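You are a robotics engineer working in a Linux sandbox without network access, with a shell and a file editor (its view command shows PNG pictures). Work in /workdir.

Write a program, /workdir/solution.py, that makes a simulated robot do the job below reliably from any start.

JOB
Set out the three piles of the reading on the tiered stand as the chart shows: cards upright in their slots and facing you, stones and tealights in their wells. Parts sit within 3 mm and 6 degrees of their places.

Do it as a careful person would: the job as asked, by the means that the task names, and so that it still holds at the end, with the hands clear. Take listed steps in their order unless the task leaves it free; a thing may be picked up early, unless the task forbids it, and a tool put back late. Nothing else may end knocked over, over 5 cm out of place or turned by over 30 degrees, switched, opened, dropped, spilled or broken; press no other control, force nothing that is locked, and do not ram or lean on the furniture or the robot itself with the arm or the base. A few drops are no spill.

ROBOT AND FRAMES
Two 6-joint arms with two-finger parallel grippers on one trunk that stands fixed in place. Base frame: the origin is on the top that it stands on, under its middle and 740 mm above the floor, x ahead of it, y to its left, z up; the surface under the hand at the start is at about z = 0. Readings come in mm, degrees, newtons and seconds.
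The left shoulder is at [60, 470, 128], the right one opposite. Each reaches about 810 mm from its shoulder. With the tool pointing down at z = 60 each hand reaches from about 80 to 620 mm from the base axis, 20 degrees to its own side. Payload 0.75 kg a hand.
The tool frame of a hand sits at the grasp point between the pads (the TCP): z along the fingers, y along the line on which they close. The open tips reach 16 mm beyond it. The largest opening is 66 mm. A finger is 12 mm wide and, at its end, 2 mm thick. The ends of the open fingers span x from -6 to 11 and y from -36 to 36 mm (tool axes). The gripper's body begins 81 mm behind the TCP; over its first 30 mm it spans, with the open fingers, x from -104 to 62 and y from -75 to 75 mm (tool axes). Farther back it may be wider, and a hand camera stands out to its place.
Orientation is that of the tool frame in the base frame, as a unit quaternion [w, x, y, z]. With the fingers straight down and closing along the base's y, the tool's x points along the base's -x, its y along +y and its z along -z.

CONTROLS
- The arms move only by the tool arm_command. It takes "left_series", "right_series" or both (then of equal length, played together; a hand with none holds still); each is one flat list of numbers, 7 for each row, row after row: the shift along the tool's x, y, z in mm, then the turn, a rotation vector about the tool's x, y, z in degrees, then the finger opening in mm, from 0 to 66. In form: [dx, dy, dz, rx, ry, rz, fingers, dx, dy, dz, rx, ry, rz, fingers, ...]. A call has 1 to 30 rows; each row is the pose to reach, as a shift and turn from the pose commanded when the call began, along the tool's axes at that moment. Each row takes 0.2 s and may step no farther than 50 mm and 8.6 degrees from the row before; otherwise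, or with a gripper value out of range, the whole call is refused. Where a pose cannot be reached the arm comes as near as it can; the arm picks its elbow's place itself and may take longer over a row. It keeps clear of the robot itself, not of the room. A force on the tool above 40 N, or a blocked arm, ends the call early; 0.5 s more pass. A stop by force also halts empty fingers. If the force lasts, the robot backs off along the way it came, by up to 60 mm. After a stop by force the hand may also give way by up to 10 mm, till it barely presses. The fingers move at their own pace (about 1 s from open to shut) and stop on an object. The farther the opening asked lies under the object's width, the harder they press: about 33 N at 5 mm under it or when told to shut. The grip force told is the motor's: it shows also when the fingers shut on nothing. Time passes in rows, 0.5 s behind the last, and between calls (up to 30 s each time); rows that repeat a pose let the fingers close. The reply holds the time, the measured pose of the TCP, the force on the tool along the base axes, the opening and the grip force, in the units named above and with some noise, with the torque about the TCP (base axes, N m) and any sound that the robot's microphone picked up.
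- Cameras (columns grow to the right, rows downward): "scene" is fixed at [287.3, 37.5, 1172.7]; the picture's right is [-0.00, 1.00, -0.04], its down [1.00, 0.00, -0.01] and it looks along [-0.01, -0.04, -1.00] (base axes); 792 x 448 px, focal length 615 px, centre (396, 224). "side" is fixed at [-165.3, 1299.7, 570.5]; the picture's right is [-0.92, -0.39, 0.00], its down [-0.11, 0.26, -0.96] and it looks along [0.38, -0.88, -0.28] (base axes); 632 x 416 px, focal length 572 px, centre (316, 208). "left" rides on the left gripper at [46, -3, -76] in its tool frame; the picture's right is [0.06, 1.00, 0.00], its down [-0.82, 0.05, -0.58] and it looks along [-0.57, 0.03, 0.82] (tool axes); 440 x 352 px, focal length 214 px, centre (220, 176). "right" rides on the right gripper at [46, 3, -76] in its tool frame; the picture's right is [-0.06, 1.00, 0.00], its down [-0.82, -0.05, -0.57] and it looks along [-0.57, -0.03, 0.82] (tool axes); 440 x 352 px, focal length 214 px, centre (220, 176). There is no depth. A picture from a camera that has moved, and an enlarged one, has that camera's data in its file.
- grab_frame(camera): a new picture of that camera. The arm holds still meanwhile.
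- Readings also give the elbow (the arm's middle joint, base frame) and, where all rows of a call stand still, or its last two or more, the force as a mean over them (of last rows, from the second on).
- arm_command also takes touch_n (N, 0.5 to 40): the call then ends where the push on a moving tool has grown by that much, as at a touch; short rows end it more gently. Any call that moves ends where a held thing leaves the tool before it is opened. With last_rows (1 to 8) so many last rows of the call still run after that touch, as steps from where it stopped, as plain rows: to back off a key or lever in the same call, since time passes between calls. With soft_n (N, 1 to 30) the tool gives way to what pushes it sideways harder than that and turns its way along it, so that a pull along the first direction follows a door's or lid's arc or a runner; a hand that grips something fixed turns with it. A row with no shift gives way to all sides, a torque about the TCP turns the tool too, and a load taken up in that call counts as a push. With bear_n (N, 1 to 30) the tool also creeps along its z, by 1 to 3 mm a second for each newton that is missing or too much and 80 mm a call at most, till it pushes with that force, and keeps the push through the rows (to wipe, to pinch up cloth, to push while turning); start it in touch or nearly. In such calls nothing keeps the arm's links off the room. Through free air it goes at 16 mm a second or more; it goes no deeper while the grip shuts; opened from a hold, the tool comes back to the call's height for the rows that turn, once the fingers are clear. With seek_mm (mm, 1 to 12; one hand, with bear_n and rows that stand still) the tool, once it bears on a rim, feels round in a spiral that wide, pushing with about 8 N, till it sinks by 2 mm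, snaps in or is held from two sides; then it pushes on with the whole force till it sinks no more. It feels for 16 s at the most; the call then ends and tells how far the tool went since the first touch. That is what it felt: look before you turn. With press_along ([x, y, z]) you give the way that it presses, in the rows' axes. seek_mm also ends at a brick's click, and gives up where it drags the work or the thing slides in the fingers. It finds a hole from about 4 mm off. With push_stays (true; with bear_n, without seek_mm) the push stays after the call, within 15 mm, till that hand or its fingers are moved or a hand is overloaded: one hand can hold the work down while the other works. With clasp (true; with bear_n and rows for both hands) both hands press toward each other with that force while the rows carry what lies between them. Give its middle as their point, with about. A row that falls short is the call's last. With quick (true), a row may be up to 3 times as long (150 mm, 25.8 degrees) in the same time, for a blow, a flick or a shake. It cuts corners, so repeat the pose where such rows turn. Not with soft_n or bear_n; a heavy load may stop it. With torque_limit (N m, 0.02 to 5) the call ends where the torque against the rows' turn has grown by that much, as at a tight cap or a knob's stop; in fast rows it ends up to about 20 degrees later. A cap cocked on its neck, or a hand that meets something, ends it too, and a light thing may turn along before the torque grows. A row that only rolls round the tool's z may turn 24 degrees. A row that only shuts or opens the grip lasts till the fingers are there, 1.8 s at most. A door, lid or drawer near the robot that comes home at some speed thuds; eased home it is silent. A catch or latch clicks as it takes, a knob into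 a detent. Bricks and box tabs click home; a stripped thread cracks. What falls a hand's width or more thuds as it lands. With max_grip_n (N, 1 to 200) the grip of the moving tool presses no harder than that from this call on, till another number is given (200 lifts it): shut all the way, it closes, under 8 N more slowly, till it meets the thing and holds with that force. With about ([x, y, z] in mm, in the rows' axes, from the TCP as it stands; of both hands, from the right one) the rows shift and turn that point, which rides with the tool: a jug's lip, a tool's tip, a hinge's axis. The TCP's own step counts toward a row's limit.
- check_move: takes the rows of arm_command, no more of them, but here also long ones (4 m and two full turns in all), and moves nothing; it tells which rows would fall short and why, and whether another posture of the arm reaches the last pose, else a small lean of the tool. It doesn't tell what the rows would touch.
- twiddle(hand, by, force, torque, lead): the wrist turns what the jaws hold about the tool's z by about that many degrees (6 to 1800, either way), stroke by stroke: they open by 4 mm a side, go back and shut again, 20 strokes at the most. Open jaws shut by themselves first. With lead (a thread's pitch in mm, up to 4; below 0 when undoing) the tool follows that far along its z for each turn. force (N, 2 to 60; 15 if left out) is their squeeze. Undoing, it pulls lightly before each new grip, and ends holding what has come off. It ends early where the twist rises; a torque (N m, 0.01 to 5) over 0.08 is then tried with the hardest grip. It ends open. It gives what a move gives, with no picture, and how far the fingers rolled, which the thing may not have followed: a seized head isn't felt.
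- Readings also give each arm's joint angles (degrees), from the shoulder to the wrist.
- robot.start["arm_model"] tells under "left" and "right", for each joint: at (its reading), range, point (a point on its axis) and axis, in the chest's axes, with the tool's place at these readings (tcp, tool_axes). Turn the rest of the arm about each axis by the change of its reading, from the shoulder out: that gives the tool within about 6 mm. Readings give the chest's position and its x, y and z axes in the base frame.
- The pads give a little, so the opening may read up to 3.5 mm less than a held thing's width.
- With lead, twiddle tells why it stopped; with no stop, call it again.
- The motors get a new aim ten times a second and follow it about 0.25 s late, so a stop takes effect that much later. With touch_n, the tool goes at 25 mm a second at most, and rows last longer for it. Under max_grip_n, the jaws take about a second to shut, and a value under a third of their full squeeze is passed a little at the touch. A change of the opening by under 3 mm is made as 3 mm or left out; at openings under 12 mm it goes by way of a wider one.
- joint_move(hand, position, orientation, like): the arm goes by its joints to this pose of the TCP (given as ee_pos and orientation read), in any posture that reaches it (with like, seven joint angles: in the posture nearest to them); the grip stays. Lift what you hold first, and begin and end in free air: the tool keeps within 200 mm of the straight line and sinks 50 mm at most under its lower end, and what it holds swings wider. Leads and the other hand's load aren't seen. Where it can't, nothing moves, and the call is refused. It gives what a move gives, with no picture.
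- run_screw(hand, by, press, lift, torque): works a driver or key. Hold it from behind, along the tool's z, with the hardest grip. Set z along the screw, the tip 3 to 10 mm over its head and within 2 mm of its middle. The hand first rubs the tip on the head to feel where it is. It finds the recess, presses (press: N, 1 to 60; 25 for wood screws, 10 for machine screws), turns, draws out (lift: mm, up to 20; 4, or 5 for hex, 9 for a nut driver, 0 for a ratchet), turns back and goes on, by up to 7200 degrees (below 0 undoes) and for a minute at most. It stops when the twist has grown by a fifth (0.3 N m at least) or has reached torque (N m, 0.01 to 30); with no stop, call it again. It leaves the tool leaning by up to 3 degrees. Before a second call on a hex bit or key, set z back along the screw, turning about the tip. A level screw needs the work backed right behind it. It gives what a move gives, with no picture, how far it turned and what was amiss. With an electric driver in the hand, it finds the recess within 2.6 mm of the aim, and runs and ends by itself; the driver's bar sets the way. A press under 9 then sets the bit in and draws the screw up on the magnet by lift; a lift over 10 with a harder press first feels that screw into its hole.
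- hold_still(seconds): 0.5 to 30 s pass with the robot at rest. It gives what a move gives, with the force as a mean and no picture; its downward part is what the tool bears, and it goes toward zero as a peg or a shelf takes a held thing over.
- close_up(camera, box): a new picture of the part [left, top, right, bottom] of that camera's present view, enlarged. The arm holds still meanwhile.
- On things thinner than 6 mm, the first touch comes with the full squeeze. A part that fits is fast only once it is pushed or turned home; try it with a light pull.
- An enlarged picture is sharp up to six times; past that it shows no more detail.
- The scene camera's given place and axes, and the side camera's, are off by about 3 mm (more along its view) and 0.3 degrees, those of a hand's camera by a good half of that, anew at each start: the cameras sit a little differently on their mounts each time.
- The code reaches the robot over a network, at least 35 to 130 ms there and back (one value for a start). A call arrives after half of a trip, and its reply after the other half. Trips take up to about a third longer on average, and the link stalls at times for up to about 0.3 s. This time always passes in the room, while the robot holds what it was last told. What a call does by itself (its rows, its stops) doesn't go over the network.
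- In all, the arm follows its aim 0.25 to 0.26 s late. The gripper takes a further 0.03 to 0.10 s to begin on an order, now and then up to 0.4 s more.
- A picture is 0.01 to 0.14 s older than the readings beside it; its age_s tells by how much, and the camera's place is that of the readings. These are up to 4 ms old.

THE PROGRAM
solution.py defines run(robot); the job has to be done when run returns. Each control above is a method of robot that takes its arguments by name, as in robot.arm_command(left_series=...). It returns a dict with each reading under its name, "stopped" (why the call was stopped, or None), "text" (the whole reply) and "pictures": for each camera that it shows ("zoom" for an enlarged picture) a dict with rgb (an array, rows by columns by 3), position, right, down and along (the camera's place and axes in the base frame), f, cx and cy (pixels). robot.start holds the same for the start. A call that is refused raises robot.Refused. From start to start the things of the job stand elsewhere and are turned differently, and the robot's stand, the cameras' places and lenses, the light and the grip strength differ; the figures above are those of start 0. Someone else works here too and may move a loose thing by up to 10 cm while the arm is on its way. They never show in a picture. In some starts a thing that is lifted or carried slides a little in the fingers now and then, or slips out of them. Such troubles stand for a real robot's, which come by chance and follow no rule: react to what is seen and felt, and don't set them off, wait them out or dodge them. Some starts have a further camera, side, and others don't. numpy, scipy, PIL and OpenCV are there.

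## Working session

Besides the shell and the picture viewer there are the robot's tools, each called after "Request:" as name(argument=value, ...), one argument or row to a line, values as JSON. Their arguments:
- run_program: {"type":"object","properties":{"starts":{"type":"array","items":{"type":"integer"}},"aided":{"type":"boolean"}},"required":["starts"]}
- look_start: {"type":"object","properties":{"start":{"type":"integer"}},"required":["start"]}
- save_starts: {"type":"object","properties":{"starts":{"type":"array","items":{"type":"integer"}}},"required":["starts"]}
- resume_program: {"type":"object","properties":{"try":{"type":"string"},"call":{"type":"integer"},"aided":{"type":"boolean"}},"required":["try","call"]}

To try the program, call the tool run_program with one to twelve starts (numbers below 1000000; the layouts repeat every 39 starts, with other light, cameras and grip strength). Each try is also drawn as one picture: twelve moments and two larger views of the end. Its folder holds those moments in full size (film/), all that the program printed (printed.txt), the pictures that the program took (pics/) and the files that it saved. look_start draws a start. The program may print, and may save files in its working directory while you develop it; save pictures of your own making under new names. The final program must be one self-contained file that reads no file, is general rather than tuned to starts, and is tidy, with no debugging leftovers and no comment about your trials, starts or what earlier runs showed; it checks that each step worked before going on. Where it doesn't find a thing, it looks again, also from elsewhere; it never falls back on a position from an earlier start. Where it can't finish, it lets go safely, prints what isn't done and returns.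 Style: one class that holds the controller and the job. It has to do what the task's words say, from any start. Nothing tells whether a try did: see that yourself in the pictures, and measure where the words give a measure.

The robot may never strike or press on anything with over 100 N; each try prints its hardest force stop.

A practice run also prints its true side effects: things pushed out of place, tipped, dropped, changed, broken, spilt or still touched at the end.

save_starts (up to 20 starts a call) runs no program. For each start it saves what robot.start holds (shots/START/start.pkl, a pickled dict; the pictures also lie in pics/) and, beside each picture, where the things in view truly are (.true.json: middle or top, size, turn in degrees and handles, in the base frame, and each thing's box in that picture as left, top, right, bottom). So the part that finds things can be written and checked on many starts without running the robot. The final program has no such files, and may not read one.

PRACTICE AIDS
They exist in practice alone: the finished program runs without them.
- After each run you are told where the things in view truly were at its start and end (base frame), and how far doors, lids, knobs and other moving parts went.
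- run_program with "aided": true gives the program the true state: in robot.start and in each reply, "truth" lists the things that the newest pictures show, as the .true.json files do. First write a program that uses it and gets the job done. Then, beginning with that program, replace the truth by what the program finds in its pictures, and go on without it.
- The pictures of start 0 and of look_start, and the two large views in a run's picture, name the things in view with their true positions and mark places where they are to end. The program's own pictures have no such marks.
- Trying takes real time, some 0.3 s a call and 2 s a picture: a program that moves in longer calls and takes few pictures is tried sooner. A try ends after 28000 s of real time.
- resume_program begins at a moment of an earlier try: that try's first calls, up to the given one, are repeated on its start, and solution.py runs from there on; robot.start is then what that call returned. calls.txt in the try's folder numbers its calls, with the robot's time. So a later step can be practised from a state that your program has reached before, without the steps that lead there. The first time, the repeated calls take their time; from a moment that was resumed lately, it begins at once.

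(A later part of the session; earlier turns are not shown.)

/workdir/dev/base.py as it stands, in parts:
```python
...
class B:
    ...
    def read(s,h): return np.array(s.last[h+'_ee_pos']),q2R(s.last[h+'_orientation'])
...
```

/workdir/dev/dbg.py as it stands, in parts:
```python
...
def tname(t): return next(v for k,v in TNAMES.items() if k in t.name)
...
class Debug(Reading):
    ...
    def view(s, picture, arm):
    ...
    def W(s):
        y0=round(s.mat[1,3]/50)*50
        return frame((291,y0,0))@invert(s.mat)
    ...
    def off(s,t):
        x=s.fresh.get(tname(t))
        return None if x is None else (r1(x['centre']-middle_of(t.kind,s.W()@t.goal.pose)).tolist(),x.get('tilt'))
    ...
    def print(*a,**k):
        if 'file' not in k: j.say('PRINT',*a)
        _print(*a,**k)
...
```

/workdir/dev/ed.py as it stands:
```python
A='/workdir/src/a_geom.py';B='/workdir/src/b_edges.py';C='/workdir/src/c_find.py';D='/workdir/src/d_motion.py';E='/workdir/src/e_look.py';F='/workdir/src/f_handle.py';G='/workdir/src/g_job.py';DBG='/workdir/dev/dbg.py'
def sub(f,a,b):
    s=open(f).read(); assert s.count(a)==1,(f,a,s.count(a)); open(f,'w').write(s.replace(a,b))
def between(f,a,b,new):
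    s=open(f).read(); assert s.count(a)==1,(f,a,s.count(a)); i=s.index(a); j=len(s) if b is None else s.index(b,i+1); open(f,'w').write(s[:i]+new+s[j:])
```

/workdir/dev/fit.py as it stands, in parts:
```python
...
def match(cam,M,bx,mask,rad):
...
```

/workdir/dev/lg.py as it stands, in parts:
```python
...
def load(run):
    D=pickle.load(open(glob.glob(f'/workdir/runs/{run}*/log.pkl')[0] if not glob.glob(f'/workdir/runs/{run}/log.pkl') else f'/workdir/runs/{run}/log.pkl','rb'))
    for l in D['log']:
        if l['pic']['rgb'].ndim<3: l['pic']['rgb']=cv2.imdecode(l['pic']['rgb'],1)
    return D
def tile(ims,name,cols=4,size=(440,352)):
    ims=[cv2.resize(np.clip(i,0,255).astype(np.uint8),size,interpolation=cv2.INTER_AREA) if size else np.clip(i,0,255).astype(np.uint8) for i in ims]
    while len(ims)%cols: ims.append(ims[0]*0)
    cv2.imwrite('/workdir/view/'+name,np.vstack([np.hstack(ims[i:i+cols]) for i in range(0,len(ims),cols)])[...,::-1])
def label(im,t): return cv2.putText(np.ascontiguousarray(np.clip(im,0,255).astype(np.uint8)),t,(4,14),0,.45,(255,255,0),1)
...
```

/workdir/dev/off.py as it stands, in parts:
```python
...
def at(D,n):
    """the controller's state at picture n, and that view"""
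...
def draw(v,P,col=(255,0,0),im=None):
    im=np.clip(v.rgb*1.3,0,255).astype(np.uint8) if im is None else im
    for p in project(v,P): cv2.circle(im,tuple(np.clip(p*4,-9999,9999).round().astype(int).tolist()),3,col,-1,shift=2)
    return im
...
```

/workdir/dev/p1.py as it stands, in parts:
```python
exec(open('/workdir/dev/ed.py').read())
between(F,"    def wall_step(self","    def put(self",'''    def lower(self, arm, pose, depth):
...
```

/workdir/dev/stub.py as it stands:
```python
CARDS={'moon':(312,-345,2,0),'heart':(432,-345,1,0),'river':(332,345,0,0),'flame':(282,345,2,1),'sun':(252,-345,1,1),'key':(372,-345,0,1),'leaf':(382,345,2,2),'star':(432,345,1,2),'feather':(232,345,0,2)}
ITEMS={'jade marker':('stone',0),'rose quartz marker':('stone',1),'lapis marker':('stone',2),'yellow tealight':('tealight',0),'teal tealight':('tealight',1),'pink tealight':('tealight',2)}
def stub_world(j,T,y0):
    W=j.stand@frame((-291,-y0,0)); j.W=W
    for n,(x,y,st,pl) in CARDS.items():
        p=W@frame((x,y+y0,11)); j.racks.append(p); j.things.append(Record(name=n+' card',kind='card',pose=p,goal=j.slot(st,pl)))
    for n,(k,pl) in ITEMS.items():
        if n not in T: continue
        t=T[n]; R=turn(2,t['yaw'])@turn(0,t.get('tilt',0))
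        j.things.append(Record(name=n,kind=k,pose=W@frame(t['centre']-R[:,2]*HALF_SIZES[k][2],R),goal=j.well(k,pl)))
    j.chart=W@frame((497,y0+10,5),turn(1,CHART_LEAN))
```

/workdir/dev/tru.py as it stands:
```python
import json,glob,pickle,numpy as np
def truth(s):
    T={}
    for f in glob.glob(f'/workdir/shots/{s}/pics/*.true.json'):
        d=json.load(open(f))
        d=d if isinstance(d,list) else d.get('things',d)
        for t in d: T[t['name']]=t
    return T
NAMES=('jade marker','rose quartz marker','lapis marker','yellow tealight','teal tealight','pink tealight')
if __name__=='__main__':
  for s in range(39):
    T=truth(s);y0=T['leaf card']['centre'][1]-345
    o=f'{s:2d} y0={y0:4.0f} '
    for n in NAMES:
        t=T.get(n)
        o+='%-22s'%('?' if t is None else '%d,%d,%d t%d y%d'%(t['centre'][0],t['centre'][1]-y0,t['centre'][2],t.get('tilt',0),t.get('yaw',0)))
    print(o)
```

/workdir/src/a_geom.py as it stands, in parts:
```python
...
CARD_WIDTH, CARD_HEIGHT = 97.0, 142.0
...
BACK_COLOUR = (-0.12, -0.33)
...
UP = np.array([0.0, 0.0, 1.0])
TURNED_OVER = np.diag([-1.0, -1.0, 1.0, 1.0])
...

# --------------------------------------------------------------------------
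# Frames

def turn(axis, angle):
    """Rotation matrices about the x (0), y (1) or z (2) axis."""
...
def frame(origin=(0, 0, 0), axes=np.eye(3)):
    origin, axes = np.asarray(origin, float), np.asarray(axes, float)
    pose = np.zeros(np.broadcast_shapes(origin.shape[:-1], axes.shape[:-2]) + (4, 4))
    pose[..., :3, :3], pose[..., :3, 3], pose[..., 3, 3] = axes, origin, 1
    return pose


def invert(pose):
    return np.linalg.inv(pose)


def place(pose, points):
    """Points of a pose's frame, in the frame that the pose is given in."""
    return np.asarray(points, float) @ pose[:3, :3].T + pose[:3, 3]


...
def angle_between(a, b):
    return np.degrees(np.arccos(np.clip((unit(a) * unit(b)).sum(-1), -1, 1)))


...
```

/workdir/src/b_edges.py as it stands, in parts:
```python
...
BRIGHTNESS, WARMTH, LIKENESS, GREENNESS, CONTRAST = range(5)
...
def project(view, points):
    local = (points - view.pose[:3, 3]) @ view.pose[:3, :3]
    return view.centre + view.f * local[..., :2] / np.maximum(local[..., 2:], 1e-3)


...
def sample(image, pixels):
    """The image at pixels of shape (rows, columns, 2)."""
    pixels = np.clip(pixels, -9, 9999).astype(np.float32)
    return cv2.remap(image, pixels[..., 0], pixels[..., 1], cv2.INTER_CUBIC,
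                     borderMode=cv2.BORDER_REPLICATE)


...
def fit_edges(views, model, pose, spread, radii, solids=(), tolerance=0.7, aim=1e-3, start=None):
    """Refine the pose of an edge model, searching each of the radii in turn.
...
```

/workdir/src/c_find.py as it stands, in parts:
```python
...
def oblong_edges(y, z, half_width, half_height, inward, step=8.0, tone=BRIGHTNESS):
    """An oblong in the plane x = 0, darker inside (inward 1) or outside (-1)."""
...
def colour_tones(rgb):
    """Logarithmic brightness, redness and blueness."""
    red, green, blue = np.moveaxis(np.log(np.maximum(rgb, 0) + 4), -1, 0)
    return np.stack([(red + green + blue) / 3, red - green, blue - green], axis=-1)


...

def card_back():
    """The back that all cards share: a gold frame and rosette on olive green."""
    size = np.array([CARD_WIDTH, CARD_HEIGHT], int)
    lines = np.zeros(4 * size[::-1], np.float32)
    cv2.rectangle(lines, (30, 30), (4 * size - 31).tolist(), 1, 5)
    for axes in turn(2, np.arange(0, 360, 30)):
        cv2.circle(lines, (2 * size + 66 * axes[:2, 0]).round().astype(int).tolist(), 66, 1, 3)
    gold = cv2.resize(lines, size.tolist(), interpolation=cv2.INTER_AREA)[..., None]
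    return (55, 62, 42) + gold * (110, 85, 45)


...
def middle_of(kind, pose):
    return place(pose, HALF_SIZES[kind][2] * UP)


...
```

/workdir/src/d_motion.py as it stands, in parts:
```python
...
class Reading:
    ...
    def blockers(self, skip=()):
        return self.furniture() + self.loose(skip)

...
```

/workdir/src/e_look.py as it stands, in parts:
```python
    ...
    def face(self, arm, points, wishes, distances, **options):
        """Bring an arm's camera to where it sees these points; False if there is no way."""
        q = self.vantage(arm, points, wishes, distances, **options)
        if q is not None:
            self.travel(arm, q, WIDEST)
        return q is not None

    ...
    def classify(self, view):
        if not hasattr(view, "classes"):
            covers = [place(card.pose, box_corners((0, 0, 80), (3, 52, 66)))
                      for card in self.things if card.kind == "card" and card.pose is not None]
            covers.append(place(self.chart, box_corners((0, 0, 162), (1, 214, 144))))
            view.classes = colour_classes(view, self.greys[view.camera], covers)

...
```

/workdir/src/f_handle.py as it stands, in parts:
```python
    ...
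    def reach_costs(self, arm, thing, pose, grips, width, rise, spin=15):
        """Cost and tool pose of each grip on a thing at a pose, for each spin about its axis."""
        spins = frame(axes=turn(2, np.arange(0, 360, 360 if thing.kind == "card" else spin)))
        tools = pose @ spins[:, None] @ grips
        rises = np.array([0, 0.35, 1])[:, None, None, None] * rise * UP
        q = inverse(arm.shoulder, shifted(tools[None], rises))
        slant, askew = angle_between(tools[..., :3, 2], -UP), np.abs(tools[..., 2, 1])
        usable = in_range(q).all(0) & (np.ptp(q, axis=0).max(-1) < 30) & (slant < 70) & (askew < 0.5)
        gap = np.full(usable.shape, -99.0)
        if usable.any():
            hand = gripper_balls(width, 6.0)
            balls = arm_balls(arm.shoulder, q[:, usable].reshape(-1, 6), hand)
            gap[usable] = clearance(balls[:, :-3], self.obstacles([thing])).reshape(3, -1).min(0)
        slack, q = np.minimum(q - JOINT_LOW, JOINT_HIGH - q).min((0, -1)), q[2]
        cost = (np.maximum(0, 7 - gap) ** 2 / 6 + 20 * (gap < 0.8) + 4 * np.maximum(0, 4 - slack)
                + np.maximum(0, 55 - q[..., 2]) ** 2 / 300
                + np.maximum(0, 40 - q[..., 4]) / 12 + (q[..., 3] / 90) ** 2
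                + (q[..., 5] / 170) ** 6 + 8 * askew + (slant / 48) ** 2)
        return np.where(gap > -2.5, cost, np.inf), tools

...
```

```bash
cd /workdir; cat > /tmp/e.py <<'E'
exec(open('/workdir/dev/ed.py').read())
sub(F,'gap > -2.5','gap > -4.5')
between(C,'def card_back():','# --------------------------------------------------------------------------\n# The stones','''def back_edges():
    """The back that all cards share: a gold frame and rosette on olive, in a pale rim."""
    half = np.array([CARD_WIDTH, CARD_HEIGHT]) / 2
    edges = oblong_edges(0, half[1], *(half - 0.9), 1, 6.0)
    for inward in (-1, 1):
        edges += oblong_edges(0, half[1], *(half - 7.6 - 0.7 * inward), inward, 6.0)
    for centre, step, side in product(range(0, 360, 30), (-42, -14, 14, 42), (-1, 1)):
        axes = turn(0, centre + step)
        point = half[1] * UP + 16.5 * turn(0, centre)[:, 1] + (16.5 + 0.6 * side) * axes[:, 1]
        edges.append([[*point, *axes[:, 2], *side * axes[:, 1], BRIGHTNESS]])
    return np.vstack(edges)


def shows_face(view, pose):
    return place(invert(pose), view.pose[:3, 3])[0] < 0


def shown_edges(card, view, pose):
    return card.edges if shows_face(view, pose) else card.back_edges


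def attitudes(full_turn):
    """Axes, in a camera's frame, of cards that show it a side at all slants and spins."""
    frontal = np.array([[0, -1, 0], [0, 0, -1], [1, 0, 0.0]])
    return [turn(2, about) @ turn(0, slant) @ turn(2, spin - about) @ frontal
            for slant, ways in ((0, 1), (38, 4), (54, 6), (65, 8), (73, 10))
            for about in np.arange(ways) * 180 / ways for spin in range(0, full_turn, 15)]


def match_pattern(image, pattern, scale, full_turn):
    """Rough maps from a pattern's middle, in mm, to the pixels that look most like it.
    Face on, the image has scale pixels to the mm and the pattern has one."""
    cell = 5.0 * scale
    small = cv2.resize(image, None, fx=1 / cell, fy=1 / cell, interpolation=cv2.INTER_AREA)
    small = cv2.copyMakeBorder(small, 6, 6, 6, 6, cv2.BORDER_REPLICATE)
    pattern, half = cv2.GaussianBlur(pattern, (0, 0), 2.5), np.array(pattern.shape[1::-1]) / 2
    matches, kept = [], []
    for axes in attitudes(full_turn):
        warp = -axes[:2, 1:] / 5.0
        reach = np.ceil(np.abs(warp) @ half)
        warped, mask = [cv2.warpAffine(layer, np.c_[warp, reach - warp @ half],
                                       (2 * reach + 1).astype(int).tolist())
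                        for layer in (pattern, np.ones(pattern.shape[:2], np.float32))]
        mask = np.uint8(mask > 0.99)
        scores = np.nan_to_num(cv2.matchTemplate(small, warped, cv2.TM_CCOEFF_NORMED, mask=mask))
        _, score, _, corner = cv2.minMaxLoc(scores * (scores < 1))
        matches.append((score - 2 / mask.sum() ** 0.5,
                        np.c_[warp * cell, (corner + reach - 5.5) * cell - 0.5]))
    for _, warp in sorted(matches, key=lambda match: -match[0]):
        if len(kept) < 5 and all((np.abs(warp - other) / scale > (0.4, 0.4, 20)).any()
                                 for other in kept):
            kept.append(warp)
    return [np.vstack([warp, (0, 0, 1)]) for warp in kept]


def warped(warp, points):
    mapped = points @ warp[:, :2].T + warp[:, 2]
    return mapped[..., :2] / mapped[..., 2:]


def align_pattern(image, pattern, warp):
    """Refine a map from a pattern to an image, from blurred to sharp."""
    height, width = pattern.shape[:2]
    grid = np.dstack(np.meshgrid(np.arange(0.5, width, 3) - width / 2,
                                 np.arange(0.5, height, 3) - height / 2))
    pattern = cv2.GaussianBlur(pattern, (0, 0), 1.2)[::3, ::3]
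    changes = np.eye(9)[:8].reshape(8, 3, 3) * np.outer((1, 1, 0.005), (0.02, 0.02, 1))
    for blur in np.geomspace(3.0, 0.6, 12):
        def misses(change):
            miss = np.atleast_3d(sample(image, warped(warp + warp @ change, grid)) - pattern)
            return cv2.GaussianBlur(miss - np.median(miss, (0, 1)), (0, 0), blur).ravel()

        miss = misses(0 * warp)
        slopes = np.transpose([misses(change) - misses(-change) for change in changes]) / 2
        trusted = slopes / (1 + (miss[:, None] / 0.12) ** 2)
        step = -np.linalg.solve(trusted.T @ slopes + 1e-3 * np.eye(8), trusted.T @ miss)
        warp = warp + warp @ np.tensordot(np.clip(1.4 * step, -4, 4), changes, 1)
    return warp


def poses_from(view, warp):
    """The two poses of a card, slanting either way, whose side maps to a view like this."""
    corners = np.array([(-1, -1), (1, -1), (1, 1), (-1, 1)]) * (CARD_WIDTH / 2, CARD_HEIGHT / 2)
    _, turns, shifts, _ = cv2.solvePnPGeneric(
        np.c_[corners, np.zeros(4)], (warped(warp, corners) - view.centre) / view.f, np.eye(3),
        None, flags=cv2.SOLVEPNP_IPPE)
    upright = frame((0, CARD_HEIGHT / 2, 0), [[0, -1, 0], [0, 0, -1], [1, 0, 0]])
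    return [view.pose @ frame(shift[:, 0], cv2.Rodrigues(vector)[0]) @ upright
            for vector, shift in zip(turns, shifts) if np.isfinite(vector).all()]


def guess_fallen(view, card, spot):
    """Poses at which a card, face up or down, may lie in a view of about this spot."""
    scale = view.f / ((spot - view.pose[:3, 3]) @ view.pose[:3, 2])
    colours = cv2.GaussianBlur(view.colours, (0, 0), scale)
    green = np.exp(-(((colours[..., 1:] - BACK_COLOUR) / (0.14, 0.2)) ** 2).sum(-1) ** 2)
    back = np.pad(np.ones(card.face.shape[:2], np.float32), 12)
    return [pose @ side for image, pattern, side, full_turn in (
                (colours, colour_tones(card.face), frame(), 360),
                (np.float32(green), back, TURNED_OVER, 180))
            for warp in match_pattern(image, pattern, scale, full_turn)
            for pose in poses_from(view, align_pattern(image, pattern, warp))]


def fit_fallen(views, card, guesses, solids):
    """Fits of a card from each of these guesses, the best first."""
    fits = []
    for guess in guesses:
        scale = views[0].f / np.linalg.norm(middle_of("card", guess) - views[0].pose[:3, 3])
        radii = np.maximum(2, min(scale, 3) * np.array([6, 4, 3, 2, 1.5, 1.5]))
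        fits.append(fit_edges(views, partial(shown_edges, card), guess, (20, 20, 20, 8, 8, 8),
                              radii, solids, max(0.9, 0.7 * min(scale, 3)), 0.1))
    return sorted(fits, key=lambda fit: -fit.count * fit.share)


''')
E
python3 /tmp/e.py; cat > dev/t33.py <<'E'
exec(open('/workdir/dev/off.py').read())
ex=pickle.load(open('/workdir/dev/fallen.pkl','rb'))
ks=eval(sys.argv[1]); offs=eval(sys.argv[2]); BE=back_edges(); last=None; ims=[]; res={}
for k in ks:
    run,i,n,t=ex[k]
    if run!=last: D=load(run); last=run
    for o in offs:
        if D['log'][i+o]['tag']!='fallen '+n or (o and D['log'][i+o]['camera']=='scene'): continue
        j,v=at(D,i+o); j.classify(v); card=next(c for c in j.things if tname(c)==n); card.back_edges=BE
        T=(v.truth or {}).get(n) or dict(centre=t[0],tilt=t[2]); W=frame((291,round(j.mat[1,3]/50)*50,0))@invert(j.mat)
        t0=time.time(); g=guess_fallen(v,card,np.r_[T['centre'][:2],60]); fits=fit_fallen([v],card,g,j.blockers([card])); t0=time.time()-t0
        e=[np.linalg.norm(middle_of('card',W@f.pose)-T['centre']) for f in fits]
        f=fits[0]; wrong=[(int(g.count),round(float(g.share),2)) for g,x in zip(fits,e) if x>40][:1]
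        print(k,v.camera[0],'face' if shows_face(v,f.pose) else 'back',f.count,f'{f.share:.2f}',(middle_of('card',W@f.pose)-T['centre']).round().astype(int),round(angle_between(f.pose[:3,2],UP)),T['tilt'],*wrong)
        res[k,o]=f.pose
print(t0)
pickle.dump(res,open(f'/workdir/dev/fallen_fit{offs[0]}.pkl','wb'))
E
python3 dev/t33.py "range(37)" "[0]"
```

```text
0 s back 237 0.80 [ 1 -1 -1] 90 90 (151, 0.49)
1 s face 309 0.77 [ 1 -1  0] 38 37 (98, 0.29)
2 s face 19 0.05 [ 19 -96  13] 90 4 (19, 0.05)
3 s face 89 0.44 [ 27 -10 -58] 44 80 (89, 0.44)
4 s face 259 0.79 [-1  1  4] 112 112 (132, 0.36)
5 s face 273 0.70 [0 0 2] 74 75 (80, 0.25)
6 s face 325 0.83 [ 1  0 -1] 62 62 (38, 0.23)
7 s back 298 0.96 [1 0 0] 76 104 (78, 0.48)
8 s back 164 0.59 [ 38  -1 -70] 127 60 (164, 0.59)
9 s face 344 0.85 [0 1 0] 74 74 (299, 0.96)
10 s face 309 0.82 [ 0 -1  0] 70 70 (56, 0.19)
11 s back 87 0.28 [  0 -74 188] 112 43 (87, 0.28)
12 s face 297 0.86 [0 0 0] 26 26 (92, 0.46)
13 s face 241 0.66 [-1  0  5] 89 90 (69, 0.24)
14 s back 266 0.92 [-1  2  6] 81 81 (114, 0.4)
15 s back 257 0.86 [118 -36   5] 88 90 (257, 0.86)
16 s face 310 0.90 [ 1  1 -1] 33 32 (126, 0.33)
17 s face 314 0.81 [ 2 -1 -5] 63 62 (79, 0.33)
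18 s face 13 0.09 [113  88 134] 78 5 (13, 0.09)
19 s back 162 0.52 [-4 33 83] 60 72 (162, 0.52)
20 s face 271 0.77 [ 0 -1 -5] 20 20 (178, 0.57)
21 s face 365 0.93 [ 0 -1 -4] 47 46 (250, 0.9)
22 s back 268 0.90 [ 1 -1 -2] 91 90 (113, 0.48)
23 s back 302 0.97 [ 1 -2  4] 80 99 (83, 0.3)
24 s face 226 0.93 [ 2  0 -7] 7 7 (50, 0.35)
25 s back 17 0.65 [-99  -6 -52] 177 31 (17, 0.65)
26 s back 126 0.52 [-9  7 26] 80 82 (96, 0.31)
27 s face 55 0.23 [-69  -6 -23] 177 90 (55, 0.23)
28 s back 255 0.83 [-1  0  4] 45 45 (140, 0.51)
29 s back 277 0.97 [ 1  1 -1] 105 105 (102, 0.33)
30 s back 300 0.96 [ 0 -1  3] 66 113 (157, 0.52)
31 s face 233 0.62 [ 1  0 -1] 78 73 (77, 0.4)
32 s back 307 0.98 [ 1 -1  2] 117 117 (66, 0.49)
33 s face 238 0.70 [0 0 0] 89 90 (102, 0.27)
34 s face 322 0.81 [ 2  0 -4] 54 54 (66, 0.25)
35 s face 5 0.19 [ -35 -209   28] 60 5 (5, 0.19)
36 s back 157 0.51 [ 3 -1  9] 144 105 (121, 0.39)
4.763574600219727
```

```bash
cd /workdir; cat > dev/t36.py <<'E'
exec(open('/workdir/dev/off.py').read())
ex=pickle.load(open('/workdir/dev/fallen.pkl','rb')); ims=[]; last=None
for k in eval(sys.argv[1]):
    run,i,n,t=ex[k]
    if run!=last: D=load(run); last=run
    j,v=at(D,i); j.classify(v); card=next(c for c in j.things if tname(c)==n); spot=np.r_[t[0][:2],60]
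    scale = v.f / ((spot - v.pose[:3, 3]) @ v.pose[:3, 2]); colours = cv2.GaussianBlur(v.colours, (0, 0), scale)
    green = np.exp(-(((colours[..., 1:] - BACK_COLOUR) / (0.14, 0.2)) ** 2).sum(-1) ** 2)
    im=np.dstack([green*255]*3).astype(np.uint8).copy()
    g=guess_fallen(v,card,spot)
    for p in (g[10:12] if k!=3 else g[:2]): im=draw(v,place(p,np.vstack(oblong_edges(0,71,48.5,71,1,5))[:,:3]),im=im)
    c=project(v,np.array(t[0],float)); x=int(np.clip(c[0]-224,0,im.shape[1]-448)); u,w=c.astype(int)
    print(k,np.median(v.colours[w-20:w+20,u-20:u+20],axis=(0,1)))
    ims.append(label(cv2.resize(im[:,x:x+448],(300,300),interpolation=cv2.INTER_AREA),f'{k} {n} {t[2]}'))
tile(ims,'m.png',4,None)
E
python3 dev/t36.py "[3,8,11,19,26,27,36,14]"
```

```text
3 [ 4.33 -0.28 -0.44]
8 [ 3.8  -0.04 -0.4 ]
11 [ 3.13 -0.06 -0.59]
19 [ 3.54 -0.05 -0.5 ]
26 [ 3.66 -0.04 -0.5 ]
27 [ 3.49 -0.03 -0.5 ]
36 [ 3.85 -0.06 -0.39]
14 [ 3.53 -0.05 -0.49]
```

View /workdir/view/m.png

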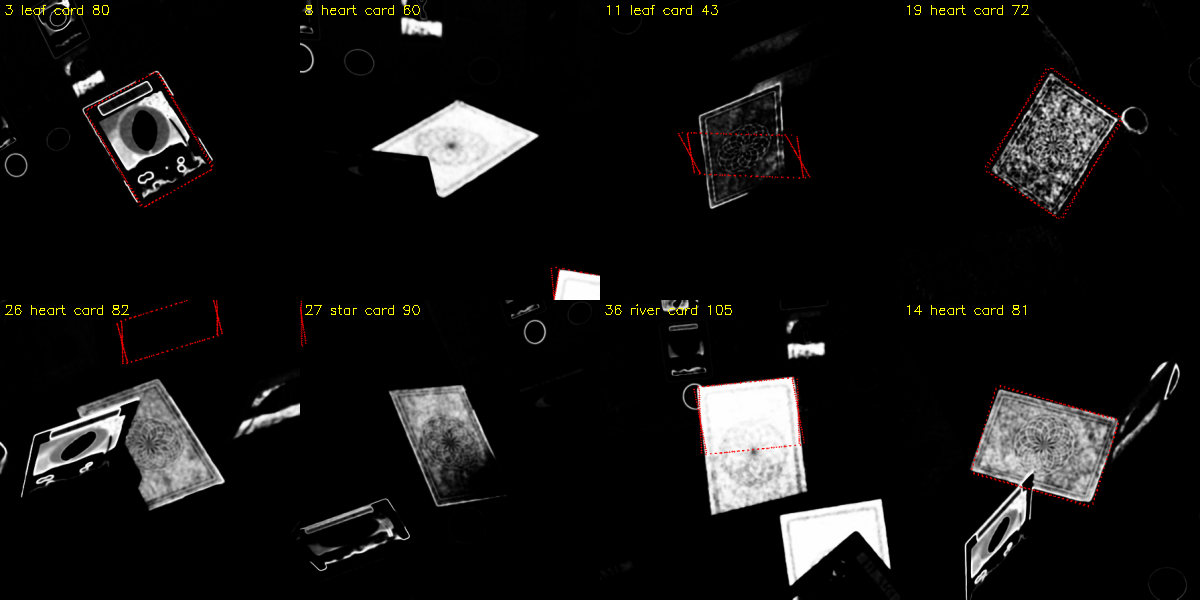

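```bash
cd /workdir; sed -i 's/^BACK_COLOUR = .*/BACK_COLOUR, BACK_COLOUR_SPREAD = (-0.09, -0.44), (0.16, 0.28)/' src/a_geom.py; sed -i 's|- BACK_COLOUR) / (0.14, 0.2))|- BACK_COLOUR) / BACK_COLOUR_SPREAD)|' src/c_find.py; cat > dev/t33.py <<'E'
exec(open('/workdir/dev/off.py').read())
ex=pickle.load(open('/workdir/dev/fallen.pkl','rb'))
ks=eval(sys.argv[1]); BE=back_edges(); last=None; ims=[]; res={}
for k in ks:
    run,i,n,t=ex[k]
    if run!=last: D=load(run); last=run
    V=[];G=[];out=[]
    for o in (0,1,2):
        if D['log'][i+o]['tag']!='fallen '+n or (o and D['log'][i+o]['camera']=='scene'): continue
        j,v=at(D,i+o); j.classify(v); card=next(c for c in j.things if tname(c)==n); card.back_edges=BE
        T=(v.truth or {}).get(n) or dict(centre=t[0],tilt=t[2]); W=frame((291,round(j.mat[1,3]/50)*50,0))@invert(j.mat)
        def rep(f): return f"{'F' if shows_face(v,f.pose) else 'B'}{f.count}/{f.share:.2f} e{np.linalg.norm(middle_of('card',W@f.pose)-T['centre']):.0f} t{angle_between(f.pose[:3,2],UP):.0f}"
        g=guess_fallen(v,card,np.r_[T['centre'][:2],60]); fits=fit_fallen([v],card,g,j.blockers([card])); V.append(v); G+=[f.pose for f in fits[:2]]
        out.append(rep(fits[0]))
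    f=fit_fallen(V[::-1],card,G,j.blockers([card]))[0]; res[k,0]=f.pose
    print(k,T['tilt'],' | '.join(out),'=>',rep(f),flush=True)
pickle.dump(res,open(f'/workdir/dev/fallen_fit{ks[0]}.pkl','wb'))
E
export OMP_NUM_THREADS=1; (python3 dev/t33.py "range(0,19)" > /tmp/a.txt 2>&1 &  python3 dev/t33.py "range(19,37)" > /tmp/b.txt 2>&1; wait); cat /tmp/a.txt /tmp/b.txt
```

```text
0 90 B240/0.81 e4 t90 | B60/0.19 e134 t119 | B211/0.84 e1 t90 => B527/0.63 e2 t90
1 37 F309/0.77 e1 t38 | F272/0.68 e0 t38 | F274/0.69 e1 t37 => F847/0.70 e1 t38
2 4 B31/0.13 e265 t133 | F130/0.44 e112 t93 | B16/0.76 e145 t84 => F219/0.26 e108 t81
3 80 F89/0.44 e65 t44 | F88/0.30 e16 t103 | F219/0.78 e1 t81 => F574/0.72 e3 t81
4 112 F259/0.79 e5 t112 | F141/0.48 e47 t107 | F292/0.79 e2 t112 => F814/0.78 e1 t112
5 75 F273/0.70 e2 t74 | B42/0.17 e182 t61 | F344/0.89 e3 t75 => F819/0.76 e2 t75
6 62 F325/0.83 e2 t62 | F340/0.87 e2 t61 | F309/0.84 e2 t62 => F944/0.82 e1 t62
7 104 B307/0.98 e1 t74 | B77/0.40 e20 t56 | B56/0.25 e24 t112 => B673/0.76 e1 t76
8 60 B169/0.61 e71 t128 | B128/0.47 e34 t54 | B271/0.88 e1 t121 => B640/0.77 e2 t121
9 74 F344/0.85 e1 t74 | F339/0.89 e1 t73 | F342/0.87 e2 t74 => F991/0.84 e1 t74
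10 70 F309/0.82 e1 t70 | F94/0.26 e11 t28 | F301/0.79 e5 t70 => F844/0.78 e3 t70
11 43 B271/0.91 e6 t138 | F144/0.53 e174 t104 | B220/0.80 e2 t138 => B566/0.71 e2 t137
12 26 B276/0.93 e154 t135 | F333/0.82 e1 t26 | F347/0.85 e3 t26 => F998/0.86 e1 t26
13 90 F241/0.66 e5 t89 | F85/0.26 e38 t82 | F288/0.78 e3 t90 => F756/0.72 e3 t90
14 81 B266/0.92 e8 t81 | B173/0.60 e5 t103 | B254/0.83 e1 t99 => B742/0.85 e1 t81
15 90 B246/0.82 e125 t89 | B134/0.53 e3 t85 | B242/0.81 e124 t88 => B660/0.88 e1 t90
16 32 F310/0.90 e2 t33 | F272/0.85 e1 t33 | F244/0.76 e3 t32 => F800/0.81 e2 t33
17 62 F314/0.81 e6 t63 | F301/0.83 e2 t62 | F336/0.86 e1 t63 => F925/0.81 e1 t63
18 5 B50/0.18 e207 t29 | F53/0.39 e163 t102 | B66/0.23 e224 t161 => F138/0.17 e208 t28
19 72 B259/0.92 e1 t72 | B95/0.33 e43 t124 | B253/0.88 e1 t108 => B693/0.88 e1 t72
20 20 B258/0.91 e217 t72 | F303/0.81 e2 t20 | F309/0.83 e1 t20 => F887/0.81 e1 t20
21 46 F365/0.93 e4 t47 | F312/0.79 e1 t47 | F346/0.88 e2 t46 => F1018/0.86 e1 t46
22 90 B255/0.91 e2 t91 | B251/0.82 e1 t90 | B269/0.87 e2 t90 => B797/0.86 e1 t90
23 99 B307/0.98 e5 t80 | B97/0.35 e21 t92 | B259/0.83 e2 t81 => B745/0.82 e2 t81
24 7 F226/0.93 e7 t7 | B16/1.00 e317 t86 | B193/0.74 e129 t180 => B387/0.75 e129 t180
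25 31 B105/0.38 e184 t26 | B258/0.87 e2 t149 => B258/0.79 e3 t149
26 82 B107/0.42 e94 t121 | B135/0.53 e3 t83 | B91/0.34 e82 t120 => B498/0.69 e1 t82
27 90 B292/0.94 e3 t90 | B96/0.38 e45 t90 | B67/0.25 e45 t150 => B584/0.65 e2 t90
28 45 B276/0.90 e220 t90 | B40/0.20 e17 t156 | B202/0.65 e3 t135 => B535/0.57 e2 t45
29 105 B278/0.97 e2 t75 | B212/0.89 e1 t105 | B88/0.45 e54 t131 => B645/0.89 e1 t75
30 113 B298/0.96 e3 t66 | B104/0.44 e20 t59 | B235/0.80 e1 t67 => B749/0.85 e1 t67
31 73 F233/0.62 e1 t78 | F264/0.77 e1 t73 | F319/0.87 e2 t73 => F782/0.72 e1 t73
32 117 B311/1.00 e3 t118 | B115/0.49 e4 t139 | B224/0.77 e2 t116 => B738/0.85 e1 t117
33 90 F238/0.70 e1 t89 | F228/0.74 e1 t90 | F207/0.68 e2 t90 => F642/0.67 e1 t90
34 54 F322/0.81 e4 t54 | F294/0.87 e4 t54 | F323/0.86 e2 t54 => F909/0.82 e3 t54
35 5 B49/0.21 e334 t48 | F57/0.14 e150 t37 | B65/0.23 e141 t56 => F110/0.10 e150 t37
36 105 B171/0.56 e7 t39 | B93/0.37 e19 t89 | B117/0.46 e37 t109 => B250/0.28 e8 t39
```

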